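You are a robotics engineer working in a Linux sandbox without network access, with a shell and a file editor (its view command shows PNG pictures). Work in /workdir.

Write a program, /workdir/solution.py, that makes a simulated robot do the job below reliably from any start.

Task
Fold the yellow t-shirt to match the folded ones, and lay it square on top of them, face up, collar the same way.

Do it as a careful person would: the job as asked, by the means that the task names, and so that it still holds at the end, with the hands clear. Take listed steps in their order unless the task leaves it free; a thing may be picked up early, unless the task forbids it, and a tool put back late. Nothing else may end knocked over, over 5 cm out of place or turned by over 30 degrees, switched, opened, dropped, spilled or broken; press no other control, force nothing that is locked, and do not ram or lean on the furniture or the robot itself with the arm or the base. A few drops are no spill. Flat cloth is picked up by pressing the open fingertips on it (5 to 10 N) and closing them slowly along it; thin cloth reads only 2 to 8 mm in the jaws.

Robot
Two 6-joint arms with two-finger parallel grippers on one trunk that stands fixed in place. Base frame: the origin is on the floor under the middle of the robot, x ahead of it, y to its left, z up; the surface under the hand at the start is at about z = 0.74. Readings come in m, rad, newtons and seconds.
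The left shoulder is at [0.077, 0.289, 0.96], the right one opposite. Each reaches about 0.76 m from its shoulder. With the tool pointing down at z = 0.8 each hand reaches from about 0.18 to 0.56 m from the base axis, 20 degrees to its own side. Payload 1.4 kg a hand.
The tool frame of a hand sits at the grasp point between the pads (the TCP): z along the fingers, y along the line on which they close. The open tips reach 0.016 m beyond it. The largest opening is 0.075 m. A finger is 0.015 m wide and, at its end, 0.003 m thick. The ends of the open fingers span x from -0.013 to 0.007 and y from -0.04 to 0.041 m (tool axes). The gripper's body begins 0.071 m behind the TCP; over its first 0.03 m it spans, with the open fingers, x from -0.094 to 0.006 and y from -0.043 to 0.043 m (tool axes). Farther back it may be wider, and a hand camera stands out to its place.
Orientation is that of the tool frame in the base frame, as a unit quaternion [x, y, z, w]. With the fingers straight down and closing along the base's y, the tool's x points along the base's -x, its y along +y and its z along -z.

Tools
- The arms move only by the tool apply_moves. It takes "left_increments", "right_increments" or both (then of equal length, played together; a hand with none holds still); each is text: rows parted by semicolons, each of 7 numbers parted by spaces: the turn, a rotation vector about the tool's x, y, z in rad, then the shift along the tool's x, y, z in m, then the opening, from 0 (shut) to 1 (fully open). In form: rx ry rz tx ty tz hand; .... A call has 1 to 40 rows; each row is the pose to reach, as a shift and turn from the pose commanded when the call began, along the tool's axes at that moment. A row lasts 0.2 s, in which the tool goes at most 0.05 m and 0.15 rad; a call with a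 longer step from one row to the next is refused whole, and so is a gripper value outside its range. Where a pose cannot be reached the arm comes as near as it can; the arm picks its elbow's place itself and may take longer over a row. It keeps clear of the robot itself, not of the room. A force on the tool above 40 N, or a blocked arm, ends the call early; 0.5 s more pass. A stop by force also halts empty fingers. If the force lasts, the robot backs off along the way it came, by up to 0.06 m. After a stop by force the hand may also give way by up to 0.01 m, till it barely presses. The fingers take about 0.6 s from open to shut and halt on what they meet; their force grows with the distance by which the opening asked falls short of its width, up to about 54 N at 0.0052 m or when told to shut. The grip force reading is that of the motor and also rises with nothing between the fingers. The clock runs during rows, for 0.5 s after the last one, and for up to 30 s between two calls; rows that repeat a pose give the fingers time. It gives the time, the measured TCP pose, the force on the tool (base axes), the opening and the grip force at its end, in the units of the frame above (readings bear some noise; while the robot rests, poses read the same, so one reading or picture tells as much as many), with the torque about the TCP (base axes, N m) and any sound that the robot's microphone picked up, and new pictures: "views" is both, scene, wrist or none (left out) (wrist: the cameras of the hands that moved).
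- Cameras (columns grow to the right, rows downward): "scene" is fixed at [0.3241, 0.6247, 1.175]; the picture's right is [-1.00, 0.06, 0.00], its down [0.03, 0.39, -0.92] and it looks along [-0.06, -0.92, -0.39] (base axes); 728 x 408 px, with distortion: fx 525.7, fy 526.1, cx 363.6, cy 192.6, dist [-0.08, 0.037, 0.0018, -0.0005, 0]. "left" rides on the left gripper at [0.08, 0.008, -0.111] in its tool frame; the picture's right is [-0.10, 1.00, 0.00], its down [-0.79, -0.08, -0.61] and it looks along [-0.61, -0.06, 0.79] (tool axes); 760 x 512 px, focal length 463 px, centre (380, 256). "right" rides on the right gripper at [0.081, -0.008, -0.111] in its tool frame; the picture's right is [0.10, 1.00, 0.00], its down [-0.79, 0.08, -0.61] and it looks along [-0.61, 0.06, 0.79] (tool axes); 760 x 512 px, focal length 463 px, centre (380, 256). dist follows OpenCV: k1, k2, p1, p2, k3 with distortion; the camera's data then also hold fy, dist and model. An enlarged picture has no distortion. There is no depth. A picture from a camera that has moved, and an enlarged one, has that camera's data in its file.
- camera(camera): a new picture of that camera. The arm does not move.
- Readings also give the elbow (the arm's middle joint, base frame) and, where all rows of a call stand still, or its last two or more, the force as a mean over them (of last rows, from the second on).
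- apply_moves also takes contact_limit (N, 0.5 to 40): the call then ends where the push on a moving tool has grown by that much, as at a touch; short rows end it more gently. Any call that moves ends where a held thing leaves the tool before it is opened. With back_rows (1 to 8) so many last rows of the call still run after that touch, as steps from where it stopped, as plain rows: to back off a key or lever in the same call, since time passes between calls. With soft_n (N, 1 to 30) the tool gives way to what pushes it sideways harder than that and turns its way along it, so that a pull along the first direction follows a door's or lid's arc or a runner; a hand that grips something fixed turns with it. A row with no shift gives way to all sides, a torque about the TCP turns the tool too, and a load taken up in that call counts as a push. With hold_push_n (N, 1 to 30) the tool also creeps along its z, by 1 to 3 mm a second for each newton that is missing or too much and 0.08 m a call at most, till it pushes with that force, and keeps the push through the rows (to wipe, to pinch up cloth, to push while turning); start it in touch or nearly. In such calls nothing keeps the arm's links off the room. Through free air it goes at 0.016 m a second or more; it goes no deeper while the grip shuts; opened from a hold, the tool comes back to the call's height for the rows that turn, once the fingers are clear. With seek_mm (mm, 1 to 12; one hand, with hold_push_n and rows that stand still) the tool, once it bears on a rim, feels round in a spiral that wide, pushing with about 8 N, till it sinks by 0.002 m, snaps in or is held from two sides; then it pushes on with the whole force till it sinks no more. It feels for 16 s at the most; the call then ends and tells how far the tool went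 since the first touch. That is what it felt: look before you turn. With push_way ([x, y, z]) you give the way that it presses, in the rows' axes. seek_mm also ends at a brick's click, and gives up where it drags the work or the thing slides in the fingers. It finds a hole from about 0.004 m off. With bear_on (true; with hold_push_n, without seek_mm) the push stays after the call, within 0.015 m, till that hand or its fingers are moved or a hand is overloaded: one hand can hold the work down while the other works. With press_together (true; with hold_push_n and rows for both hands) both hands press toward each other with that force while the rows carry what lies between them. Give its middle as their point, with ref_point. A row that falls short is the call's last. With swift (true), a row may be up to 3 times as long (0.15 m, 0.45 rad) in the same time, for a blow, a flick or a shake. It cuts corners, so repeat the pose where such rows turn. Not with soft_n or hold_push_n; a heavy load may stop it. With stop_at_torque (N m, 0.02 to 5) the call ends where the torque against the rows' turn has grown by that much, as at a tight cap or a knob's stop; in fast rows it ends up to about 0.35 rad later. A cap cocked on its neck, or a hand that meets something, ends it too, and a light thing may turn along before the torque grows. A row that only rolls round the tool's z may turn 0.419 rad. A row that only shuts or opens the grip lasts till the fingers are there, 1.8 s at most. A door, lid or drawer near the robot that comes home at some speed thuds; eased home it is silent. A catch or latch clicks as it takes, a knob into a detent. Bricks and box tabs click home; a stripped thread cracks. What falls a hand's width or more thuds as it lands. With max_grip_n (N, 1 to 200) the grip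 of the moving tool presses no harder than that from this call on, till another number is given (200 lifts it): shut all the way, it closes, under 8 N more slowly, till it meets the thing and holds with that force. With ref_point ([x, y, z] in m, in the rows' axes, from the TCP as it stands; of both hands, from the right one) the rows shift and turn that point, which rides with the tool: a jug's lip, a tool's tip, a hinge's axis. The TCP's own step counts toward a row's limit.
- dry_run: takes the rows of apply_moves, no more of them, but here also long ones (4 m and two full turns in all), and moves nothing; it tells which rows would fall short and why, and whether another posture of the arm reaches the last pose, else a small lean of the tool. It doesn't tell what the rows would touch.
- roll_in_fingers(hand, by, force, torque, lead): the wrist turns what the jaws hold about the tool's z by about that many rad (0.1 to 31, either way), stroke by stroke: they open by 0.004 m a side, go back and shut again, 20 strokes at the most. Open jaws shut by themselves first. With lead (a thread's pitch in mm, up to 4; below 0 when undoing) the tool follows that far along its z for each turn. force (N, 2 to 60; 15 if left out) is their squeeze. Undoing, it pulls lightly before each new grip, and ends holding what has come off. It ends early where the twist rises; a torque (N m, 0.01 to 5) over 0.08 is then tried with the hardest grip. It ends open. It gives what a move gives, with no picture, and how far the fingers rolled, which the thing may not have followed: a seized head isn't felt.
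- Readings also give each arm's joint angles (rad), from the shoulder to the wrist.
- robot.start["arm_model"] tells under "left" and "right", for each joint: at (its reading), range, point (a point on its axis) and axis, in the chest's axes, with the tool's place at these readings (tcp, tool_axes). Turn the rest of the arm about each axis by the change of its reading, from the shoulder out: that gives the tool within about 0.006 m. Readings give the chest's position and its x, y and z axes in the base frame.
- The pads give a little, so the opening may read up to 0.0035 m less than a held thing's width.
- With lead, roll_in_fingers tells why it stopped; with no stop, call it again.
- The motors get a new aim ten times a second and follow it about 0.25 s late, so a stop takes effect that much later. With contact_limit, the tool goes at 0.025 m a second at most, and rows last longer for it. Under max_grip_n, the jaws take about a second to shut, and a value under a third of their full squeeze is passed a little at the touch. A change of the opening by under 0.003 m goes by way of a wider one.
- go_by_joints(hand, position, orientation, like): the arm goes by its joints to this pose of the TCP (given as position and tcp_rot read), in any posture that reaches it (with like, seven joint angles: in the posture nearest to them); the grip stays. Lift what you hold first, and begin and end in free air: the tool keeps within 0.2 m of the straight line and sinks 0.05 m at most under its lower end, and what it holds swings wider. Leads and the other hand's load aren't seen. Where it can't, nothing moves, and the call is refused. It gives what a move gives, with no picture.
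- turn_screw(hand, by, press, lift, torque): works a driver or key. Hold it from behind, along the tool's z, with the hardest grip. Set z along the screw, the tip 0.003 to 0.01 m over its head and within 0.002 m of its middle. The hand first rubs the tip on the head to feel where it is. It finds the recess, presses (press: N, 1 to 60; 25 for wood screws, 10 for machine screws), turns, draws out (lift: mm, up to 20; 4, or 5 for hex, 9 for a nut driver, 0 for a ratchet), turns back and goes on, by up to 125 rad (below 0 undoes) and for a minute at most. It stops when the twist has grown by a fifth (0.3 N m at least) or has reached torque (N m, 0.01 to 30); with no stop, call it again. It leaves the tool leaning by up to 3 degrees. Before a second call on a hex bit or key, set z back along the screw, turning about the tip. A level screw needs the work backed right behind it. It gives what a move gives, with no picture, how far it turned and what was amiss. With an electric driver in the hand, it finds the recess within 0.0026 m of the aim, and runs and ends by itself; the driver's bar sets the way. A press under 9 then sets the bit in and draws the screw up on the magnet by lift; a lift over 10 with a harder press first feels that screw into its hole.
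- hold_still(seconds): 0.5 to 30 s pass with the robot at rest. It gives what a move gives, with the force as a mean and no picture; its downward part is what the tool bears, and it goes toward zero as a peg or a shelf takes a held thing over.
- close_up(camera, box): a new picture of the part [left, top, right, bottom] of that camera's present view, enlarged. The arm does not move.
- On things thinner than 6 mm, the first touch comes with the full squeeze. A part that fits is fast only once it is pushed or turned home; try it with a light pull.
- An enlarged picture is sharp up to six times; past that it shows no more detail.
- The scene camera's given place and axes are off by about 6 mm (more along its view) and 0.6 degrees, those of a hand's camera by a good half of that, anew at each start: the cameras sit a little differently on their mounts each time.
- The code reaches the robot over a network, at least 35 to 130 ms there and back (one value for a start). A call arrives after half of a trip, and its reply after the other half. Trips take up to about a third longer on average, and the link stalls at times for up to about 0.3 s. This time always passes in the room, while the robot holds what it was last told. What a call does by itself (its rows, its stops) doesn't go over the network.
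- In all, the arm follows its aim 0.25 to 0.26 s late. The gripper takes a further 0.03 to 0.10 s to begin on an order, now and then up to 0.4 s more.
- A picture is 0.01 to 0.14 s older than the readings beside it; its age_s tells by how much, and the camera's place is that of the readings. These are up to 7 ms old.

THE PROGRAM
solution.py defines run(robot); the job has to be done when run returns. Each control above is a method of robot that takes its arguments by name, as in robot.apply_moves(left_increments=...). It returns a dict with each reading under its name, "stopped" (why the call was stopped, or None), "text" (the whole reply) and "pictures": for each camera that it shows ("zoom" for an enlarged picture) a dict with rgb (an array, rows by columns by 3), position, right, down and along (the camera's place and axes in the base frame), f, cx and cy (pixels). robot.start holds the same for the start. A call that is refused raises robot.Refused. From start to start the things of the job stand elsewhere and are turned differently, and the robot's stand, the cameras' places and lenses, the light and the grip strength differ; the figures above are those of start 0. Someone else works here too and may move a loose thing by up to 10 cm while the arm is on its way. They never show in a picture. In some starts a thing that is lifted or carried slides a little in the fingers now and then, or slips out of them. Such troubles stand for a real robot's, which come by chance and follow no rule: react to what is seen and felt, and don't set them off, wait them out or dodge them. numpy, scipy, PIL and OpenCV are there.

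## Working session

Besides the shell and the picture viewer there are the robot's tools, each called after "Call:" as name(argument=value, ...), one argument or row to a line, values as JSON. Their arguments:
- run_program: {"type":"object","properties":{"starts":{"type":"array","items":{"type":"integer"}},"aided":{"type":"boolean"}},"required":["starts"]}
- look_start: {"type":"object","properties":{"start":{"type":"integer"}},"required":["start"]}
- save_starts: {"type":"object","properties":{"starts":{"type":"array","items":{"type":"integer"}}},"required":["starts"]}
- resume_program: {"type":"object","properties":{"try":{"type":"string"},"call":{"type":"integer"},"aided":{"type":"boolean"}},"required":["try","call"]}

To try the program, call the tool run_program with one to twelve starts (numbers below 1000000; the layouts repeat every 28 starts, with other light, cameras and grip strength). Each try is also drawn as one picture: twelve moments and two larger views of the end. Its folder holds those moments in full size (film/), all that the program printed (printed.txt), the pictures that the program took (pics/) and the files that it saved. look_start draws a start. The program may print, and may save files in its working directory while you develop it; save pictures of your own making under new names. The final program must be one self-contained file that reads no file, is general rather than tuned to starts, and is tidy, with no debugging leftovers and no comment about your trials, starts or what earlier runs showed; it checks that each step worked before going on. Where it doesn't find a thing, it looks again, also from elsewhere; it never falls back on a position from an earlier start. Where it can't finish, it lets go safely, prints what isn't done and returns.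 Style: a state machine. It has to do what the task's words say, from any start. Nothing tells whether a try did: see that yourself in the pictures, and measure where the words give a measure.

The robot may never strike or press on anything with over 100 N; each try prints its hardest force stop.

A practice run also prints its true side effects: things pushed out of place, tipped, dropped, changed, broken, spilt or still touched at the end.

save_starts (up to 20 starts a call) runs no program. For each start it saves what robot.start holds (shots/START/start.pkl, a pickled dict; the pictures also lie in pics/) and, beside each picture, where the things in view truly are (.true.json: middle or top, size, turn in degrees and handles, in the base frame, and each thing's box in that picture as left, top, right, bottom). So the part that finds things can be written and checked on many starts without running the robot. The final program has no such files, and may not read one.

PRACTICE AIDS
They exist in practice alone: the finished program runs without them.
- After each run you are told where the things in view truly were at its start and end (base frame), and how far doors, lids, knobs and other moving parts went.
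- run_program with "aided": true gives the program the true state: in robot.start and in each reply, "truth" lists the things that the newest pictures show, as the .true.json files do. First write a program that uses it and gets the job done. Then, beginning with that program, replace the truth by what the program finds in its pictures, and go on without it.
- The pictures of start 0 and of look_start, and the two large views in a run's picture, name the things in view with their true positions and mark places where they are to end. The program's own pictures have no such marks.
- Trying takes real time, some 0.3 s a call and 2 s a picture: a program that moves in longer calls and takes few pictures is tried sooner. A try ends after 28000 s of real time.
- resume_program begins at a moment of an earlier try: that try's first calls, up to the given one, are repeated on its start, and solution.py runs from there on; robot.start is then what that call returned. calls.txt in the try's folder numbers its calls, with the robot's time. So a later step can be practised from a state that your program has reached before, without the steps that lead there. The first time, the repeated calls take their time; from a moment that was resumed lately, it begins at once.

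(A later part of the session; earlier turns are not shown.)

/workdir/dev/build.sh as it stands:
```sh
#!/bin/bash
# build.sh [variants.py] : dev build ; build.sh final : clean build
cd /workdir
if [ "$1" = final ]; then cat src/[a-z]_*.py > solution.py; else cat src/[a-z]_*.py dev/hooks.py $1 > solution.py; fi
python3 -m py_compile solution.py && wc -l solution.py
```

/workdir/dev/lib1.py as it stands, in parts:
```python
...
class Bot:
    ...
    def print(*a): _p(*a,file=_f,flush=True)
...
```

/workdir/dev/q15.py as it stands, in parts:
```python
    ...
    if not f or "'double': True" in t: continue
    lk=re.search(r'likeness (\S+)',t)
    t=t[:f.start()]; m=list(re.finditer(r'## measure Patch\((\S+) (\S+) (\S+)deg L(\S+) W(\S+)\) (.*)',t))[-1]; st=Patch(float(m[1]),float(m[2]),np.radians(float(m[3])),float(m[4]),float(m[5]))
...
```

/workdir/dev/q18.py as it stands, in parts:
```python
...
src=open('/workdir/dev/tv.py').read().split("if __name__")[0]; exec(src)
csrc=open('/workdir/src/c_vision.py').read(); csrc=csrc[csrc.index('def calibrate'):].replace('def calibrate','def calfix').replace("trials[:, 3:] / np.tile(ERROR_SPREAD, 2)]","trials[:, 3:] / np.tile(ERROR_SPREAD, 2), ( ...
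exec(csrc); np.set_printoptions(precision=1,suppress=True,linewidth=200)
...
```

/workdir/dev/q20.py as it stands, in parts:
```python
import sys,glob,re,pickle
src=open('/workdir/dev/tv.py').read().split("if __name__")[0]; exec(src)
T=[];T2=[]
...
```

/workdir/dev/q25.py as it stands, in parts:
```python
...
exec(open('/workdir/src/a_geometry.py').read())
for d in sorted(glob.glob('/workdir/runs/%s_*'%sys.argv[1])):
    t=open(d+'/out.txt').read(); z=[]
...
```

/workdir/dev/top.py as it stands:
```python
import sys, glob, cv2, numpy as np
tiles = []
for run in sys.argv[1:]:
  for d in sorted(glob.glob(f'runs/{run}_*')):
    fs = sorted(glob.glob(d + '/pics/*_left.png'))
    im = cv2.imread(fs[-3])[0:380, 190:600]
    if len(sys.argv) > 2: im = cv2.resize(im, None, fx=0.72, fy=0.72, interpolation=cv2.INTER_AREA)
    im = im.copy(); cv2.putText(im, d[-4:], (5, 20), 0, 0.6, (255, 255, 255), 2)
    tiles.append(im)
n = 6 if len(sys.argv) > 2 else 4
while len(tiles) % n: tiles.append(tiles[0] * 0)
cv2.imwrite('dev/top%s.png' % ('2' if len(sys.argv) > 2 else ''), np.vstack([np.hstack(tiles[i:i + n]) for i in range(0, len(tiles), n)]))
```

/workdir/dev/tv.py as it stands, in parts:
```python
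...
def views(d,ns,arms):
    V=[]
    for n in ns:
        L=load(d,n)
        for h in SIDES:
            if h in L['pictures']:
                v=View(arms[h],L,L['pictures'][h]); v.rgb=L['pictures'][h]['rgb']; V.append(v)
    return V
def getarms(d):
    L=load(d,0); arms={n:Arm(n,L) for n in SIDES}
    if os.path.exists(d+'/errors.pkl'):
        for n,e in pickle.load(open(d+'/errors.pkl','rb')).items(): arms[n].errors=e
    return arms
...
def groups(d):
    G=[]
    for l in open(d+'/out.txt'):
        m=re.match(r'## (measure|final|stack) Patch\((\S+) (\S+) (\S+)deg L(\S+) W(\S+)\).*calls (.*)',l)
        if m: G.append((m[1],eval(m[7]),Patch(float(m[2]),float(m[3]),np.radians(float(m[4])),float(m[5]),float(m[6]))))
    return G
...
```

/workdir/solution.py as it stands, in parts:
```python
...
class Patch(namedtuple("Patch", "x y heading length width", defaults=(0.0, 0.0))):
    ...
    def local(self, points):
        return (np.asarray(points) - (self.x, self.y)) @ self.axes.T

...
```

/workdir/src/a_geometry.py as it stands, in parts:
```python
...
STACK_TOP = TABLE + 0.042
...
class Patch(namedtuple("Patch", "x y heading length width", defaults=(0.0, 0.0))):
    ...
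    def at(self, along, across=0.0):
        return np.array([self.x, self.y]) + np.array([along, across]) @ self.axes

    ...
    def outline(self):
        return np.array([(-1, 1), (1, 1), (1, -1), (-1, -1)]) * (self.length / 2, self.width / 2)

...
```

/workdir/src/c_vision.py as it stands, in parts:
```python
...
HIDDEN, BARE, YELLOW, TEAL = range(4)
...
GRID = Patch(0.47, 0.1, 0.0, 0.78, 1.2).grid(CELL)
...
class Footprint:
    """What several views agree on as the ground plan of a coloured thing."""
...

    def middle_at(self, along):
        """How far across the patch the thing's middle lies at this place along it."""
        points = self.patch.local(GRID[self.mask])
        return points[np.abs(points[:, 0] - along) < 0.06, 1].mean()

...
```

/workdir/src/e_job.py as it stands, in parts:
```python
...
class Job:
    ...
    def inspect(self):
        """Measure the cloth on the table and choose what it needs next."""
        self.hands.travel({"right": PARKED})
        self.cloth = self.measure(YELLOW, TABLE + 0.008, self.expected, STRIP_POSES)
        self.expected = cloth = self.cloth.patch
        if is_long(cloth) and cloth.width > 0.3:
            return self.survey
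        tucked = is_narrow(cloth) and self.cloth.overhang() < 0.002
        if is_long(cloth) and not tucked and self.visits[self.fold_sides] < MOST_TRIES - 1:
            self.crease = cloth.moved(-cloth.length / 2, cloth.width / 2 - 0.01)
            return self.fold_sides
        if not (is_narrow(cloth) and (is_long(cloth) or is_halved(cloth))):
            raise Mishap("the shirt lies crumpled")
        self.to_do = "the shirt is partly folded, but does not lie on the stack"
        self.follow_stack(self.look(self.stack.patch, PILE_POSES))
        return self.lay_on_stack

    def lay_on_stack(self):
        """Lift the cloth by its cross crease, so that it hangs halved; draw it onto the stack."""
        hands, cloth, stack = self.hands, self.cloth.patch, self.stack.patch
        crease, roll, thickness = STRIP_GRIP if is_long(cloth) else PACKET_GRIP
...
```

View /workdir/dev/strips.png

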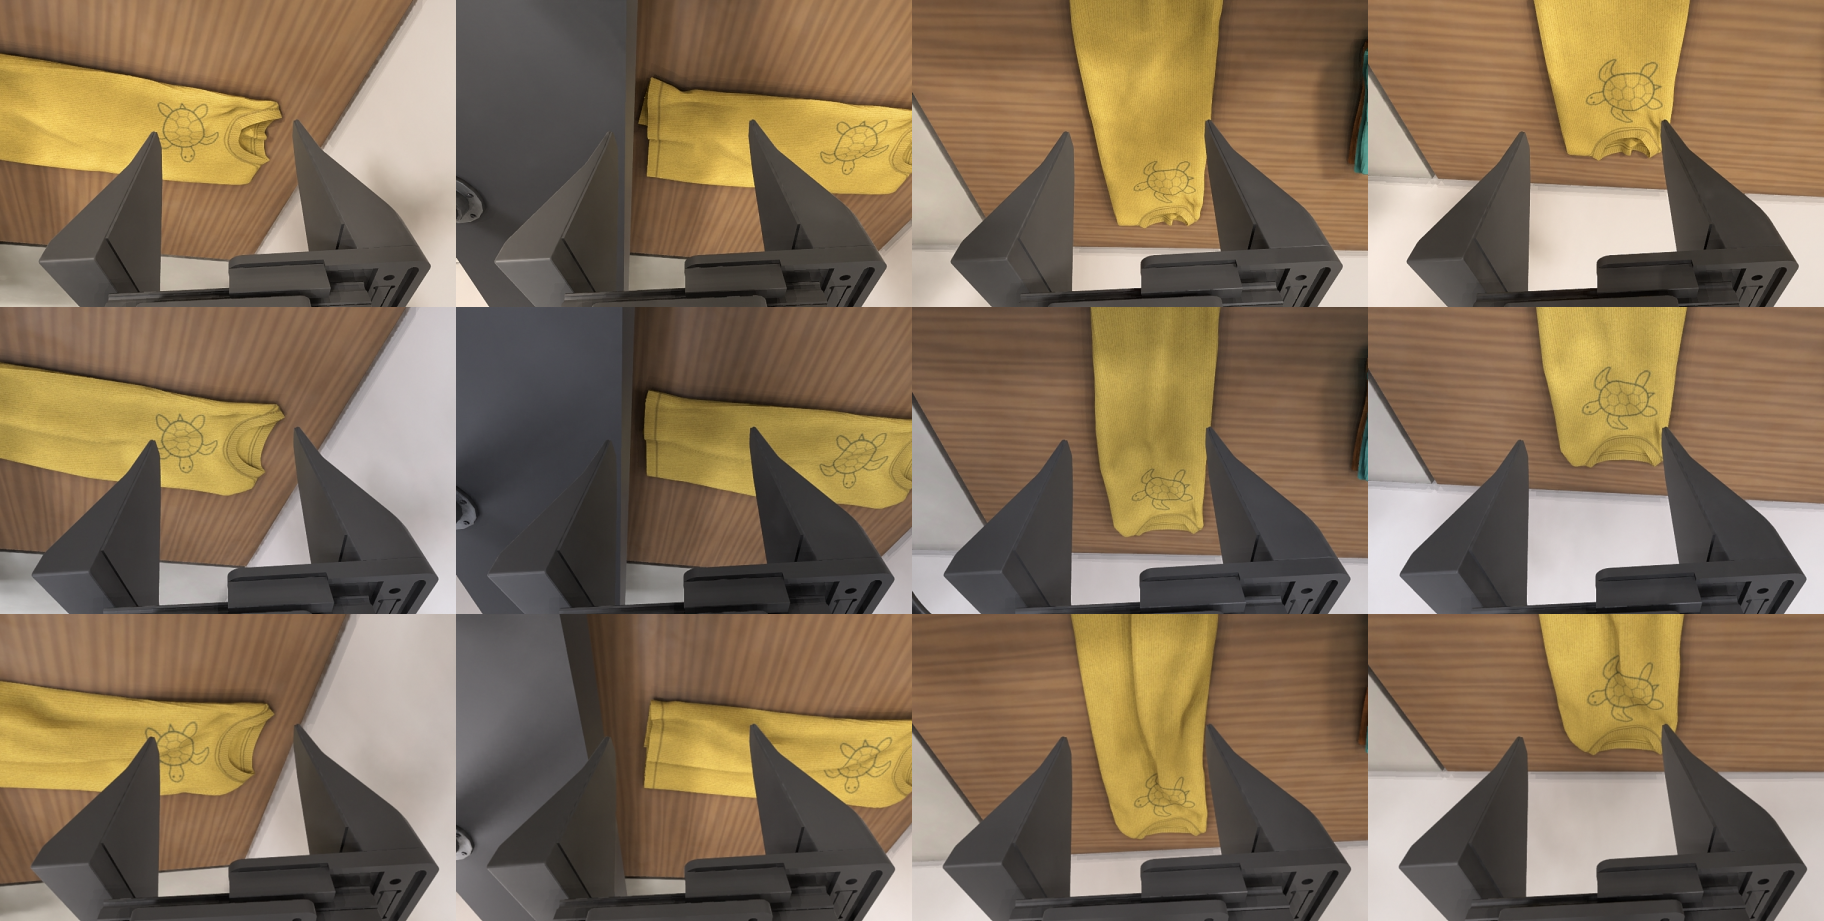

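```bash
cd /workdir && cat dev/tv.py | head -40
```

```text
"""tv.py run [starts] : top-view mosaics of every look group of a run"""
import sys,glob,pickle,re,os
exec(''.join(open('/workdir/src/'+f).read() for f in ('a_geometry.py','b_arms.py','c_vision.py')))
TR=pickle.load(open('/workdir/dev/truth.pkl','rb'))
def load(d,n):
    L=pickle.load(open(f'{d}/r{n:03d}.pkl','rb'))
    for p in L['pictures'].values(): p['rgb']=cv2.imdecode(p['rgb'],-1)
    return L
def views(d,ns,arms):
    V=[]
    for n in ns:
        L=load(d,n)
        for h in SIDES:
            if h in L['pictures']:
                v=View(arms[h],L,L['pictures'][h]); v.rgb=L['pictures'][h]['rgb']; V.append(v)
    return V
def getarms(d):
    L=load(d,0); arms={n:Arm(n,L) for n in SIDES}
    if os.path.exists(d+'/errors.pkl'):
        for n,e in pickle.load(open(d+'/errors.pkl','rb')).items(): arms[n].errors=e
    return arms
def mosaic(V,patch,z,half=(0.16,0.16),res=0.001):
    G=np.stack(np.meshgrid(np.arange(half[0],-half[0],-res),np.arange(half[1],-half[1],-res),indexing='ij'),-1)@patch.axes+patch.at(0)
    out=np.zeros(G.shape[:2]+(3,),np.float32); W=np.zeros(G.shape[:2],np.float32)+1e-12
    for v in V:
        place,axes=v.camera(v.arm.errors); seen=(G-place[:2])@axes[:2]+(z-place[2])*axes[2]
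        px=np.clip(seen[...,:2]/np.maximum(seen[...,2:],1e-3)*v.focal+v.centre,-5,5000).astype(np.float32)
        lab=cv2.remap(v.labels,px[...,0],px[...,1],cv2.INTER_NEAREST,borderValue=0); im=cv2.remap(v.rgb,px[...,0],px[...,1],cv2.INTER_LINEAR).astype(np.float32)
        g=(np.abs(np.log((v.rgb[...,0]+2.)/(v.rgb[...,2]+2.)))<0.3)&(v.rgb.max(-1)<140); g[:256]=0
        wb=np.median(v.rgb[g],0); im*=wb.mean()/wb; y=v.rgb[v.labels==YELLOW]
        if len(y): im*=200/np.median(y[:,0]*wb.mean()/wb[0])
        w=np.where(lab==0,1e-9,np.exp(-np.linalg.norm(G-place[:2],axis=-1)/0.008*0.3)+1e-8); out+=im*w[...,None]; W+=w
    return np.clip(out/W[...,None],0,255).astype(np.uint8)[...,::-1].copy()
def groups(d):
    G=[]
    for l in open(d+'/out.txt'):
        m=re.match(r'## (measure|final|stack) Patch\((\S+) (\S+) (\S+)deg L(\S+) W(\S+)\).*calls (.*)',l)
        if m: G.append((m[1],eval(m[7]),Patch(float(m[2]),float(m[3]),np.radians(float(m[4])),float(m[5]),float(m[6]))))
    return G
def truths(d,n):
```

```bash
cd /workdir && cat > dev/q26.py <<'EOF'
import sys
RUNS=sys.argv[1:]
src=open('/workdir/dev/tv.py').read(); exec(src[:src.index('def truths')])
R=[]
for d in sorted(sum((glob.glob('/workdir/runs/%s_*'%r) for r in RUNS),[])):
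    G=groups(d); F=[g for g in G if g[0]=='final']
    if not F: continue
    S=[g for g in G if g[0]=='stack'][-1][2]
    V=views(d,F[0][1],getarms(d)); f=Footprint(V,YELLOW,STACK_TOP+0.012,S.heading); p=f.patch
    corners=p.outline()@p.axes+p.at(0)
    gap=np.linalg.norm(GRID[f.mask][:,None]-corners,axis=-1).min(0)
    lk=re.search(r'likeness (\S+)',open(d+'/out.txt').read())
    R.append((gap.max(),d[14:],(gap*1000).round(),lk[1] if lk else ''))
for r in sorted(R,key=lambda r:-r[0])[:22]: print('%.3f'%r[0],*r[1:])
print(len(R),np.percentile([r[0] for r in R],[50,80,90]))
EOF
python dev/q26.py 020 021 022 024 025 027
```

```text
0.056 021_start2275 [56. 29. 11. 12.] 0.2359
0.046 021_start2288 [46. 10. 11.  5.] 0.2166
0.040 025_start2417 [ 5. 19. 23. 40.] 0.4219
0.034 022_start2338 [ 9. 20. 11. 34.] 0.6346
0.033 022_start2344 [ 5.  7.  9. 33.] 0.2796
0.027 022_start2314 [13.  4. 27.  4.] 0.4983
0.022 022_start2333 [ 4. 11.  3. 22.] 0.4084
0.019 024_start2405 [ 8.  3. 19.  4.] 0.7085
0.019 024_start2395 [12.  1. 19.  6.] 0.6981
0.018 022_start2317 [ 9.  5.  3. 18.] 0.6027
0.018 024_start2392 [18.  3.  6.  4.] 0.6654
0.018 027_start2513 [18.  5. 11. 17.] 0.7434
0.018 027_start2492 [18.  2. 10. 16.] 0.7576
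0.017 022_start2331 [10.  6.  1. 17.] 0.7064
0.017 022_start2339 [10.  1.  2. 17.] 0.7152
0.017 021_start2243 [ 5.  3.  0. 17.] 0.7210
0.017 025_start2435 [17. 10. 12. 12.] 0.7004
0.016 021_start2284 [13. 16.  0. 14.] 0.7036
0.016 025_start2412 [ 8.  8. 16.  5.] 0.6317
0.015 024_start2389 [10.  1.  5. 15.] 0.4979
0.015 021_start2277 [14.  8.  9. 15.] 0.5500
0.015 025_start2411 [ 8.  3.  9. 15.] 0.8026
72 [0.01250266 0.01679918 0.01936976]
```

```bash
cd /workdir && cp solution.py old/solution_030.py && python - <<'EOF'
p='src/c_vision.py'; s=open(p).read()
s=s.replace('''    def middle_at(self, along):''','''    def corner_gap(self):
        """How far the thing stays short of the rectangle's corners, at the most."""
        points = self.patch.local(GRID[self.mask])
        return np.linalg.norm(points[:, None] - self.patch.outline(), axis=-1).min(0).max()

    def middle_at(self, along):''')
open(p,'w').write(s)
p='src/e_job.py'; s=open(p).read()
s=s.replace('''            return self.lay_on_stack
        print("Done''','''            return self.lay_on_stack
        if self.cloth.corner_gap() > 0.03:
            self.to_do = "the shirt lies on the stack, but a corner of its fold has come undone"
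            return self.give_up
        print("Done''')
open(p,'w').write(s)
EOF
dev/build.sh final; diff old/solution_030.py solution.py; awk 'length>100' solution.py; python dev/sim.py 15 | cut -c1-160; F=off python dev/sim.py 7 | cut -c1-160
```

```text
893 solution.py
406a407,411
>     def corner_gap(self):
>         """How far the thing stays short of the rectangle's corners, at the most."""
>         points = self.patch.local(GRID[self.mask])
>         return np.linalg.norm(points[:, None] - self.patch.outline(), axis=-1).min(0).max()
> 
809a815,817
>         if self.cloth.corner_gap() > 0.03:
>             self.to_do = "the shirt lies on the stack, but a corner of its fold has come undone"
>             return self.give_up
Done: the shirt lies folded on the stack.
15 21s calls 55 rows 337 survey fold_sides inspect lay_on_stack flatten check off [ 0.01  -0.001] 
    fold_sides/carry c0 p0 a36 j8
Done: the shirt lies folded on the stack.
7 26s calls 81 rows 446 survey fold_sides inspect lay_on_stack flatten check lay_on_stack flatten check off [0.008 0.005] 
    fold_sides/carry c0 p0 a35 j8
```

Call:
run_program(
  starts=[2563,2604,2605,2606,2608,2609,2613,2615,2619,2626,2630,2647],
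)

```text
start 2563: the program ran to its end; ended at 161 s after 120 calls; force stops 0; side effects: none; picture: runs/031_start2563/film.png
truly, at the start (base frame, m): yellow t-shirt middle [0.41, 0.037, 0.742]; folded teal t-shirt middle [0.33, 0.395, 0.771], turned -67.0 degrees; folded orange t-shirt middle [0.338, 0.402, 0.75], turned -70.0 degrees
truly, at the end (base frame, m): yellow t-shirt middle [0.32, 0.394, 0.795]; folded teal t-shirt middle [0.33, 0.395, 0.771], turned -67.0 degrees; folded orange t-shirt middle [0.338, 0.402, 0.75], turned -70.0 degrees
Done: the shirt lies folded on the stack.

start 2604: the program ran to its end; ended at 163 s after 126 calls; force stops 0; side effects: none; picture: runs/031_start2604/film.png
truly, at the start (base frame, m): yellow t-shirt middle [0.452, -0.015, 0.742]; folded teal t-shirt middle [0.318, 0.391, 0.771], turned -85.0 degrees; folded orange t-shirt middle [0.331, 0.399, 0.75], turned -88.0 degrees
truly, at the end (base frame, m): yellow t-shirt middle [0.316, 0.386, 0.793]; folded teal t-shirt middle [0.319, 0.391, 0.771], turned -85.0 degrees; folded orange t-shirt middle [0.331, 0.399, 0.75], turned -88.0 degrees
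Done: the shirt lies folded on the stack.

start 2605: the program ran to its end; ended at 152 s after 126 calls; force stops 0; side effects: none; picture: runs/031_start2605/film.png
truly, at the start (base frame, m): yellow t-shirt middle [0.421, 0.025, 0.742]; folded teal t-shirt middle [0.306, 0.423, 0.771], turned -92.0 degrees; folded orange t-shirt middle [0.316, 0.424, 0.75], turned -95.0 degrees
truly, at the end (base frame, m): yellow t-shirt middle [0.302, 0.42, 0.794]; folded teal t-shirt middle [0.306, 0.423, 0.771], turned -92.0 degrees; folded orange t-shirt middle [0.316, 0.424, 0.75], turned -95.0 degrees
Done: the shirt lies folded on the stack.

start 2606: the program ran to its end; ended at 155 s after 118 calls; force stops 0; side effects: none; picture: runs/031_start2606/film.png
truly, at the start (base frame, m): yellow t-shirt middle [0.421, 0.02, 0.742]; folded teal t-shirt middle [0.369, 0.408, 0.771], turned -74.0 degrees; folded orange t-shirt middle [0.378, 0.419, 0.75], turned -76.0 degrees
truly, at the end (base frame, m): yellow t-shirt middle [0.364, 0.406, 0.796]; folded teal t-shirt middle [0.369, 0.408, 0.771], turned -74.0 degrees; folded orange t-shirt middle [0.378, 0.419, 0.75], turned -76.0 degrees
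Done: the shirt lies folded on the stack.

start 2608: the program ran to its end; ended at 159 s after 122 calls; force stops 0; side effects: none; picture: runs/031_start2608/film.png
truly, at the start (base frame, m): yellow t-shirt middle [0.46, -0.121, 0.742]; folded teal t-shirt middle [0.454, 0.327, 0.771], turned -87.0 degrees; folded orange t-shirt middle [0.464, 0.332, 0.75], turned -90.0 degrees
truly, at the end (base frame, m): yellow t-shirt middle [0.444, 0.33, 0.795]; folded teal t-shirt middle [0.454, 0.327, 0.771], turned -87.0 degrees; folded orange t-shirt middle [0.464, 0.332, 0.75], turned -90.0 degrees; door lever middle [0.772, 0.661, 1.021], turned to -0.0 degrees (shut 0.0, open 40.0)
truly, parts that move: door lever turns from 0 (shut) to 40 (open) degrees: -0 at the start, -0 to -0 on the way, -0 at the end
Done: the shirt lies folded on the stack.

start 2609: the program ran to its end; ended at 153 s after 122 calls; force stops 0; side effects: none; picture: runs/031_start2609/film.png
truly, at the start (base frame, m): yellow t-shirt middle [0.438, -0.028, 0.742]; folded teal t-shirt middle [0.335, 0.346, 0.771], turned -86.0 degrees; folded orange t-shirt middle [0.347, 0.352, 0.75], turned -89.0 degrees
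truly, at the end (base frame, m): yellow t-shirt middle [0.335, 0.348, 0.799]; folded teal t-shirt middle [0.335, 0.346, 0.771], turned -86.0 degrees; folded orange t-shirt middle [0.347, 0.352, 0.75], turned -89.0 degrees
Done: the shirt lies folded on the stack.

start 2613: the program ran to its end; ended at 164 s after 126 calls; force stops 0; side effects: none; picture: runs/031_start2613/film.png
truly, at the start (base frame, m): yellow t-shirt middle [0.434, 0.008, 0.742]; folded teal t-shirt middle [0.337, 0.401, 0.771], turned -71.0 degrees; folded orange t-shirt middle [0.345, 0.411, 0.75], turned -73.0 degrees
truly, at the end (base frame, m): yellow t-shirt middle [0.327, 0.4, 0.796]; folded teal t-shirt middle [0.337, 0.401, 0.771], turned -71.0 degrees; folded orange t-shirt middle [0.345, 0.411, 0.75], turned -73.0 degrees
Done: the shirt lies folded on the stack.

start 2615: the program ran to its end; ended at 155 s after 120 calls; force stops 0; side effects: none; picture: runs/031_start2615/film.png
truly, at the start (base frame, m): yellow t-shirt middle [0.412, -0.071, 0.742]; folded teal t-shirt middle [0.384, 0.302, 0.771], turned -100.0 degrees; folded orange t-shirt middle [0.394, 0.3, 0.75], turned -102.0 degrees
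truly, at the end (base frame, m): yellow t-shirt middle [0.374, 0.301, 0.796]; folded teal t-shirt middle [0.384, 0.302, 0.771], turned -100.0 degrees; folded orange t-shirt middle [0.394, 0.3, 0.75], turned -102.0 degrees
Done: the shirt lies folded on the stack.

start 2619: the program ran to its end; ended at 156 s after 122 calls; force stops 0; side effects: none; picture: runs/031_start2619/film.png
truly, at the start (base frame, m): yellow t-shirt middle [0.41, 0.037, 0.742]; folded teal t-shirt middle [0.33, 0.395, 0.771], turned -67.0 degrees; folded orange t-shirt middle [0.338, 0.402, 0.75], turned -70.0 degrees
truly, at the end (base frame, m): yellow t-shirt middle [0.326, 0.396, 0.796]; folded teal t-shirt middle [0.33, 0.395, 0.771], turned -67.0 degrees; folded orange t-shirt middle [0.338, 0.402, 0.75], turned -70.0 degrees
Done: the shirt lies folded on the stack.

start 2626: the program ran to its end; ended at 158 s after 124 calls; force stops 0; side effects: none; picture: runs/031_start2626/film.png
truly, at the start (base frame, m): yellow t-shirt middle [0.419, -0.009, 0.742]; folded teal t-shirt middle [0.34, 0.403, 0.771], turned -74.0 degrees; folded orange t-shirt middle [0.349, 0.415, 0.75], turned -77.0 degrees
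truly, at the end (base frame, m): yellow t-shirt middle [0.341, 0.406, 0.797]; folded teal t-shirt middle [0.34, 0.403, 0.771], turned -74.0 degrees; folded orange t-shirt middle [0.349, 0.415, 0.75], turned -77.0 degrees
Done: the shirt lies folded on the stack.

start 2630: the program ran to its end; ended at 165 s after 126 calls; force stops 0; side effects: none; picture: runs/031_start2630/film.png
truly, at the start (base frame, m): yellow t-shirt middle [0.411, -0.008, 0.742]; folded teal t-shirt middle [0.335, 0.412, 0.771], turned -97.0 degrees; folded orange t-shirt middle [0.345, 0.408, 0.75], turned -99.0 degrees
truly, at the end (base frame, m): yellow t-shirt middle [0.336, 0.397, 0.796]; folded teal t-shirt middle [0.335, 0.412, 0.771], turned -97.0 degrees; folded orange t-shirt middle [0.345, 0.408, 0.75], turned -100.0 degrees
Done: the shirt lies folded on the stack.

start 2647: the program ran to its end; ended at 160 s after 124 calls; force stops 0; side effects: none; picture: runs/031_start2647/film.png
truly, at the start (base frame, m): yellow t-shirt middle [0.41, 0.037, 0.742]; folded teal t-shirt middle [0.33, 0.395, 0.771], turned -67.0 degrees; folded orange t-shirt middle [0.338, 0.402, 0.75], turned -70.0 degrees
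truly, at the end (base frame, m): yellow t-shirt middle [0.331, 0.4, 0.795]; folded teal t-shirt middle [0.33, 0.395, 0.771], turned -67.0 degrees; folded orange t-shirt middle [0.338, 0.402, 0.75], turned -70.0 degrees
Done: the shirt lies folded on the stack.
```

```bash
cd /workdir; python dev/top.py 031; cmp solution.py runs/031_start2604/solution.py && echo same; python - <<'EOF'
import glob,re
for d in sorted(glob.glob('/workdir/runs/031_*')): print(d[-4:], open(d+'/printed.txt').read().strip())
EOF
ls runs | grep -c 'start26'; ls runs | sed 's/.*start//' | sort | uniq -d | awk '$1>=2500'
```

```text
same
2563 Done: the shirt lies folded on the stack.
2604 Done: the shirt lies folded on the stack.
2605 Done: the shirt lies folded on the stack.
2606 Done: the shirt lies folded on the stack.
2608 Done: the shirt lies folded on the stack.
2609 Done: the shirt lies folded on the stack.
2613 Done: the shirt lies folded on the stack.
2615 Done: the shirt lies folded on the stack.
2619 Done: the shirt lies folded on the stack.
2626 Done: the shirt lies folded on the stack.
2630 Done: the shirt lies folded on the stack.
2647 Done: the shirt lies folded on the stack.
11
2563
```

View /workdir/dev/top.png

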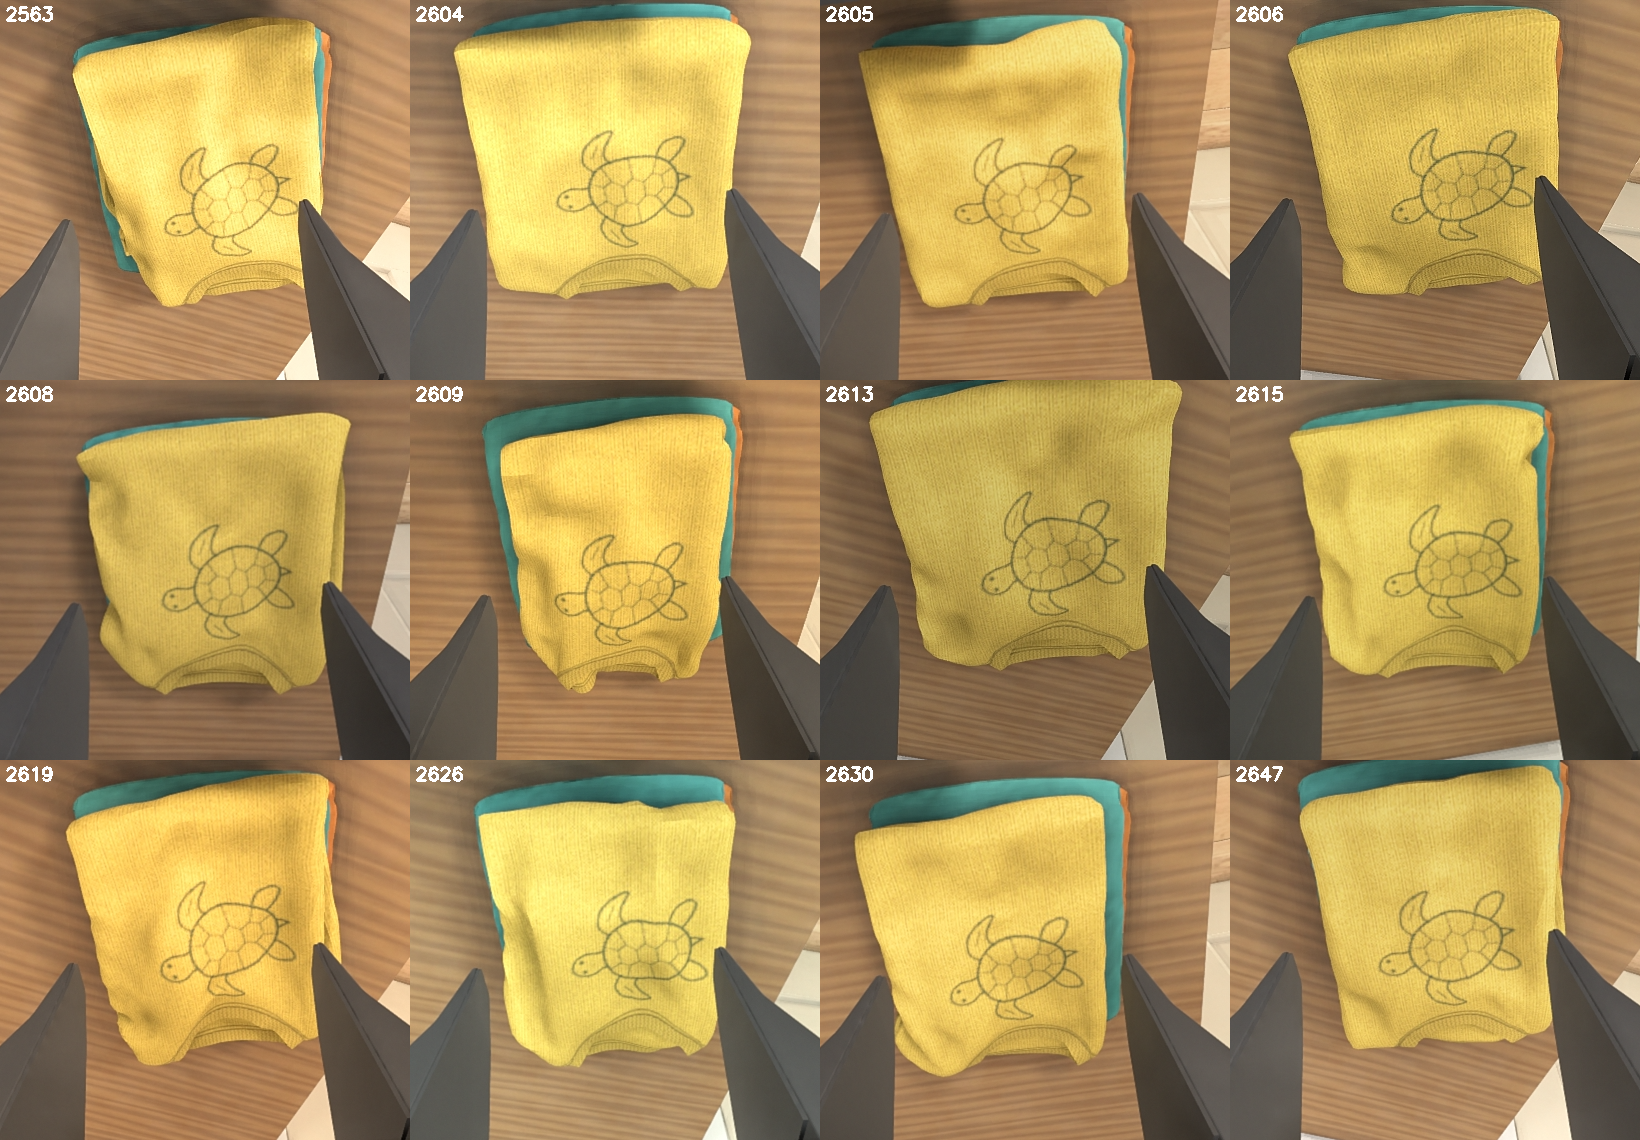

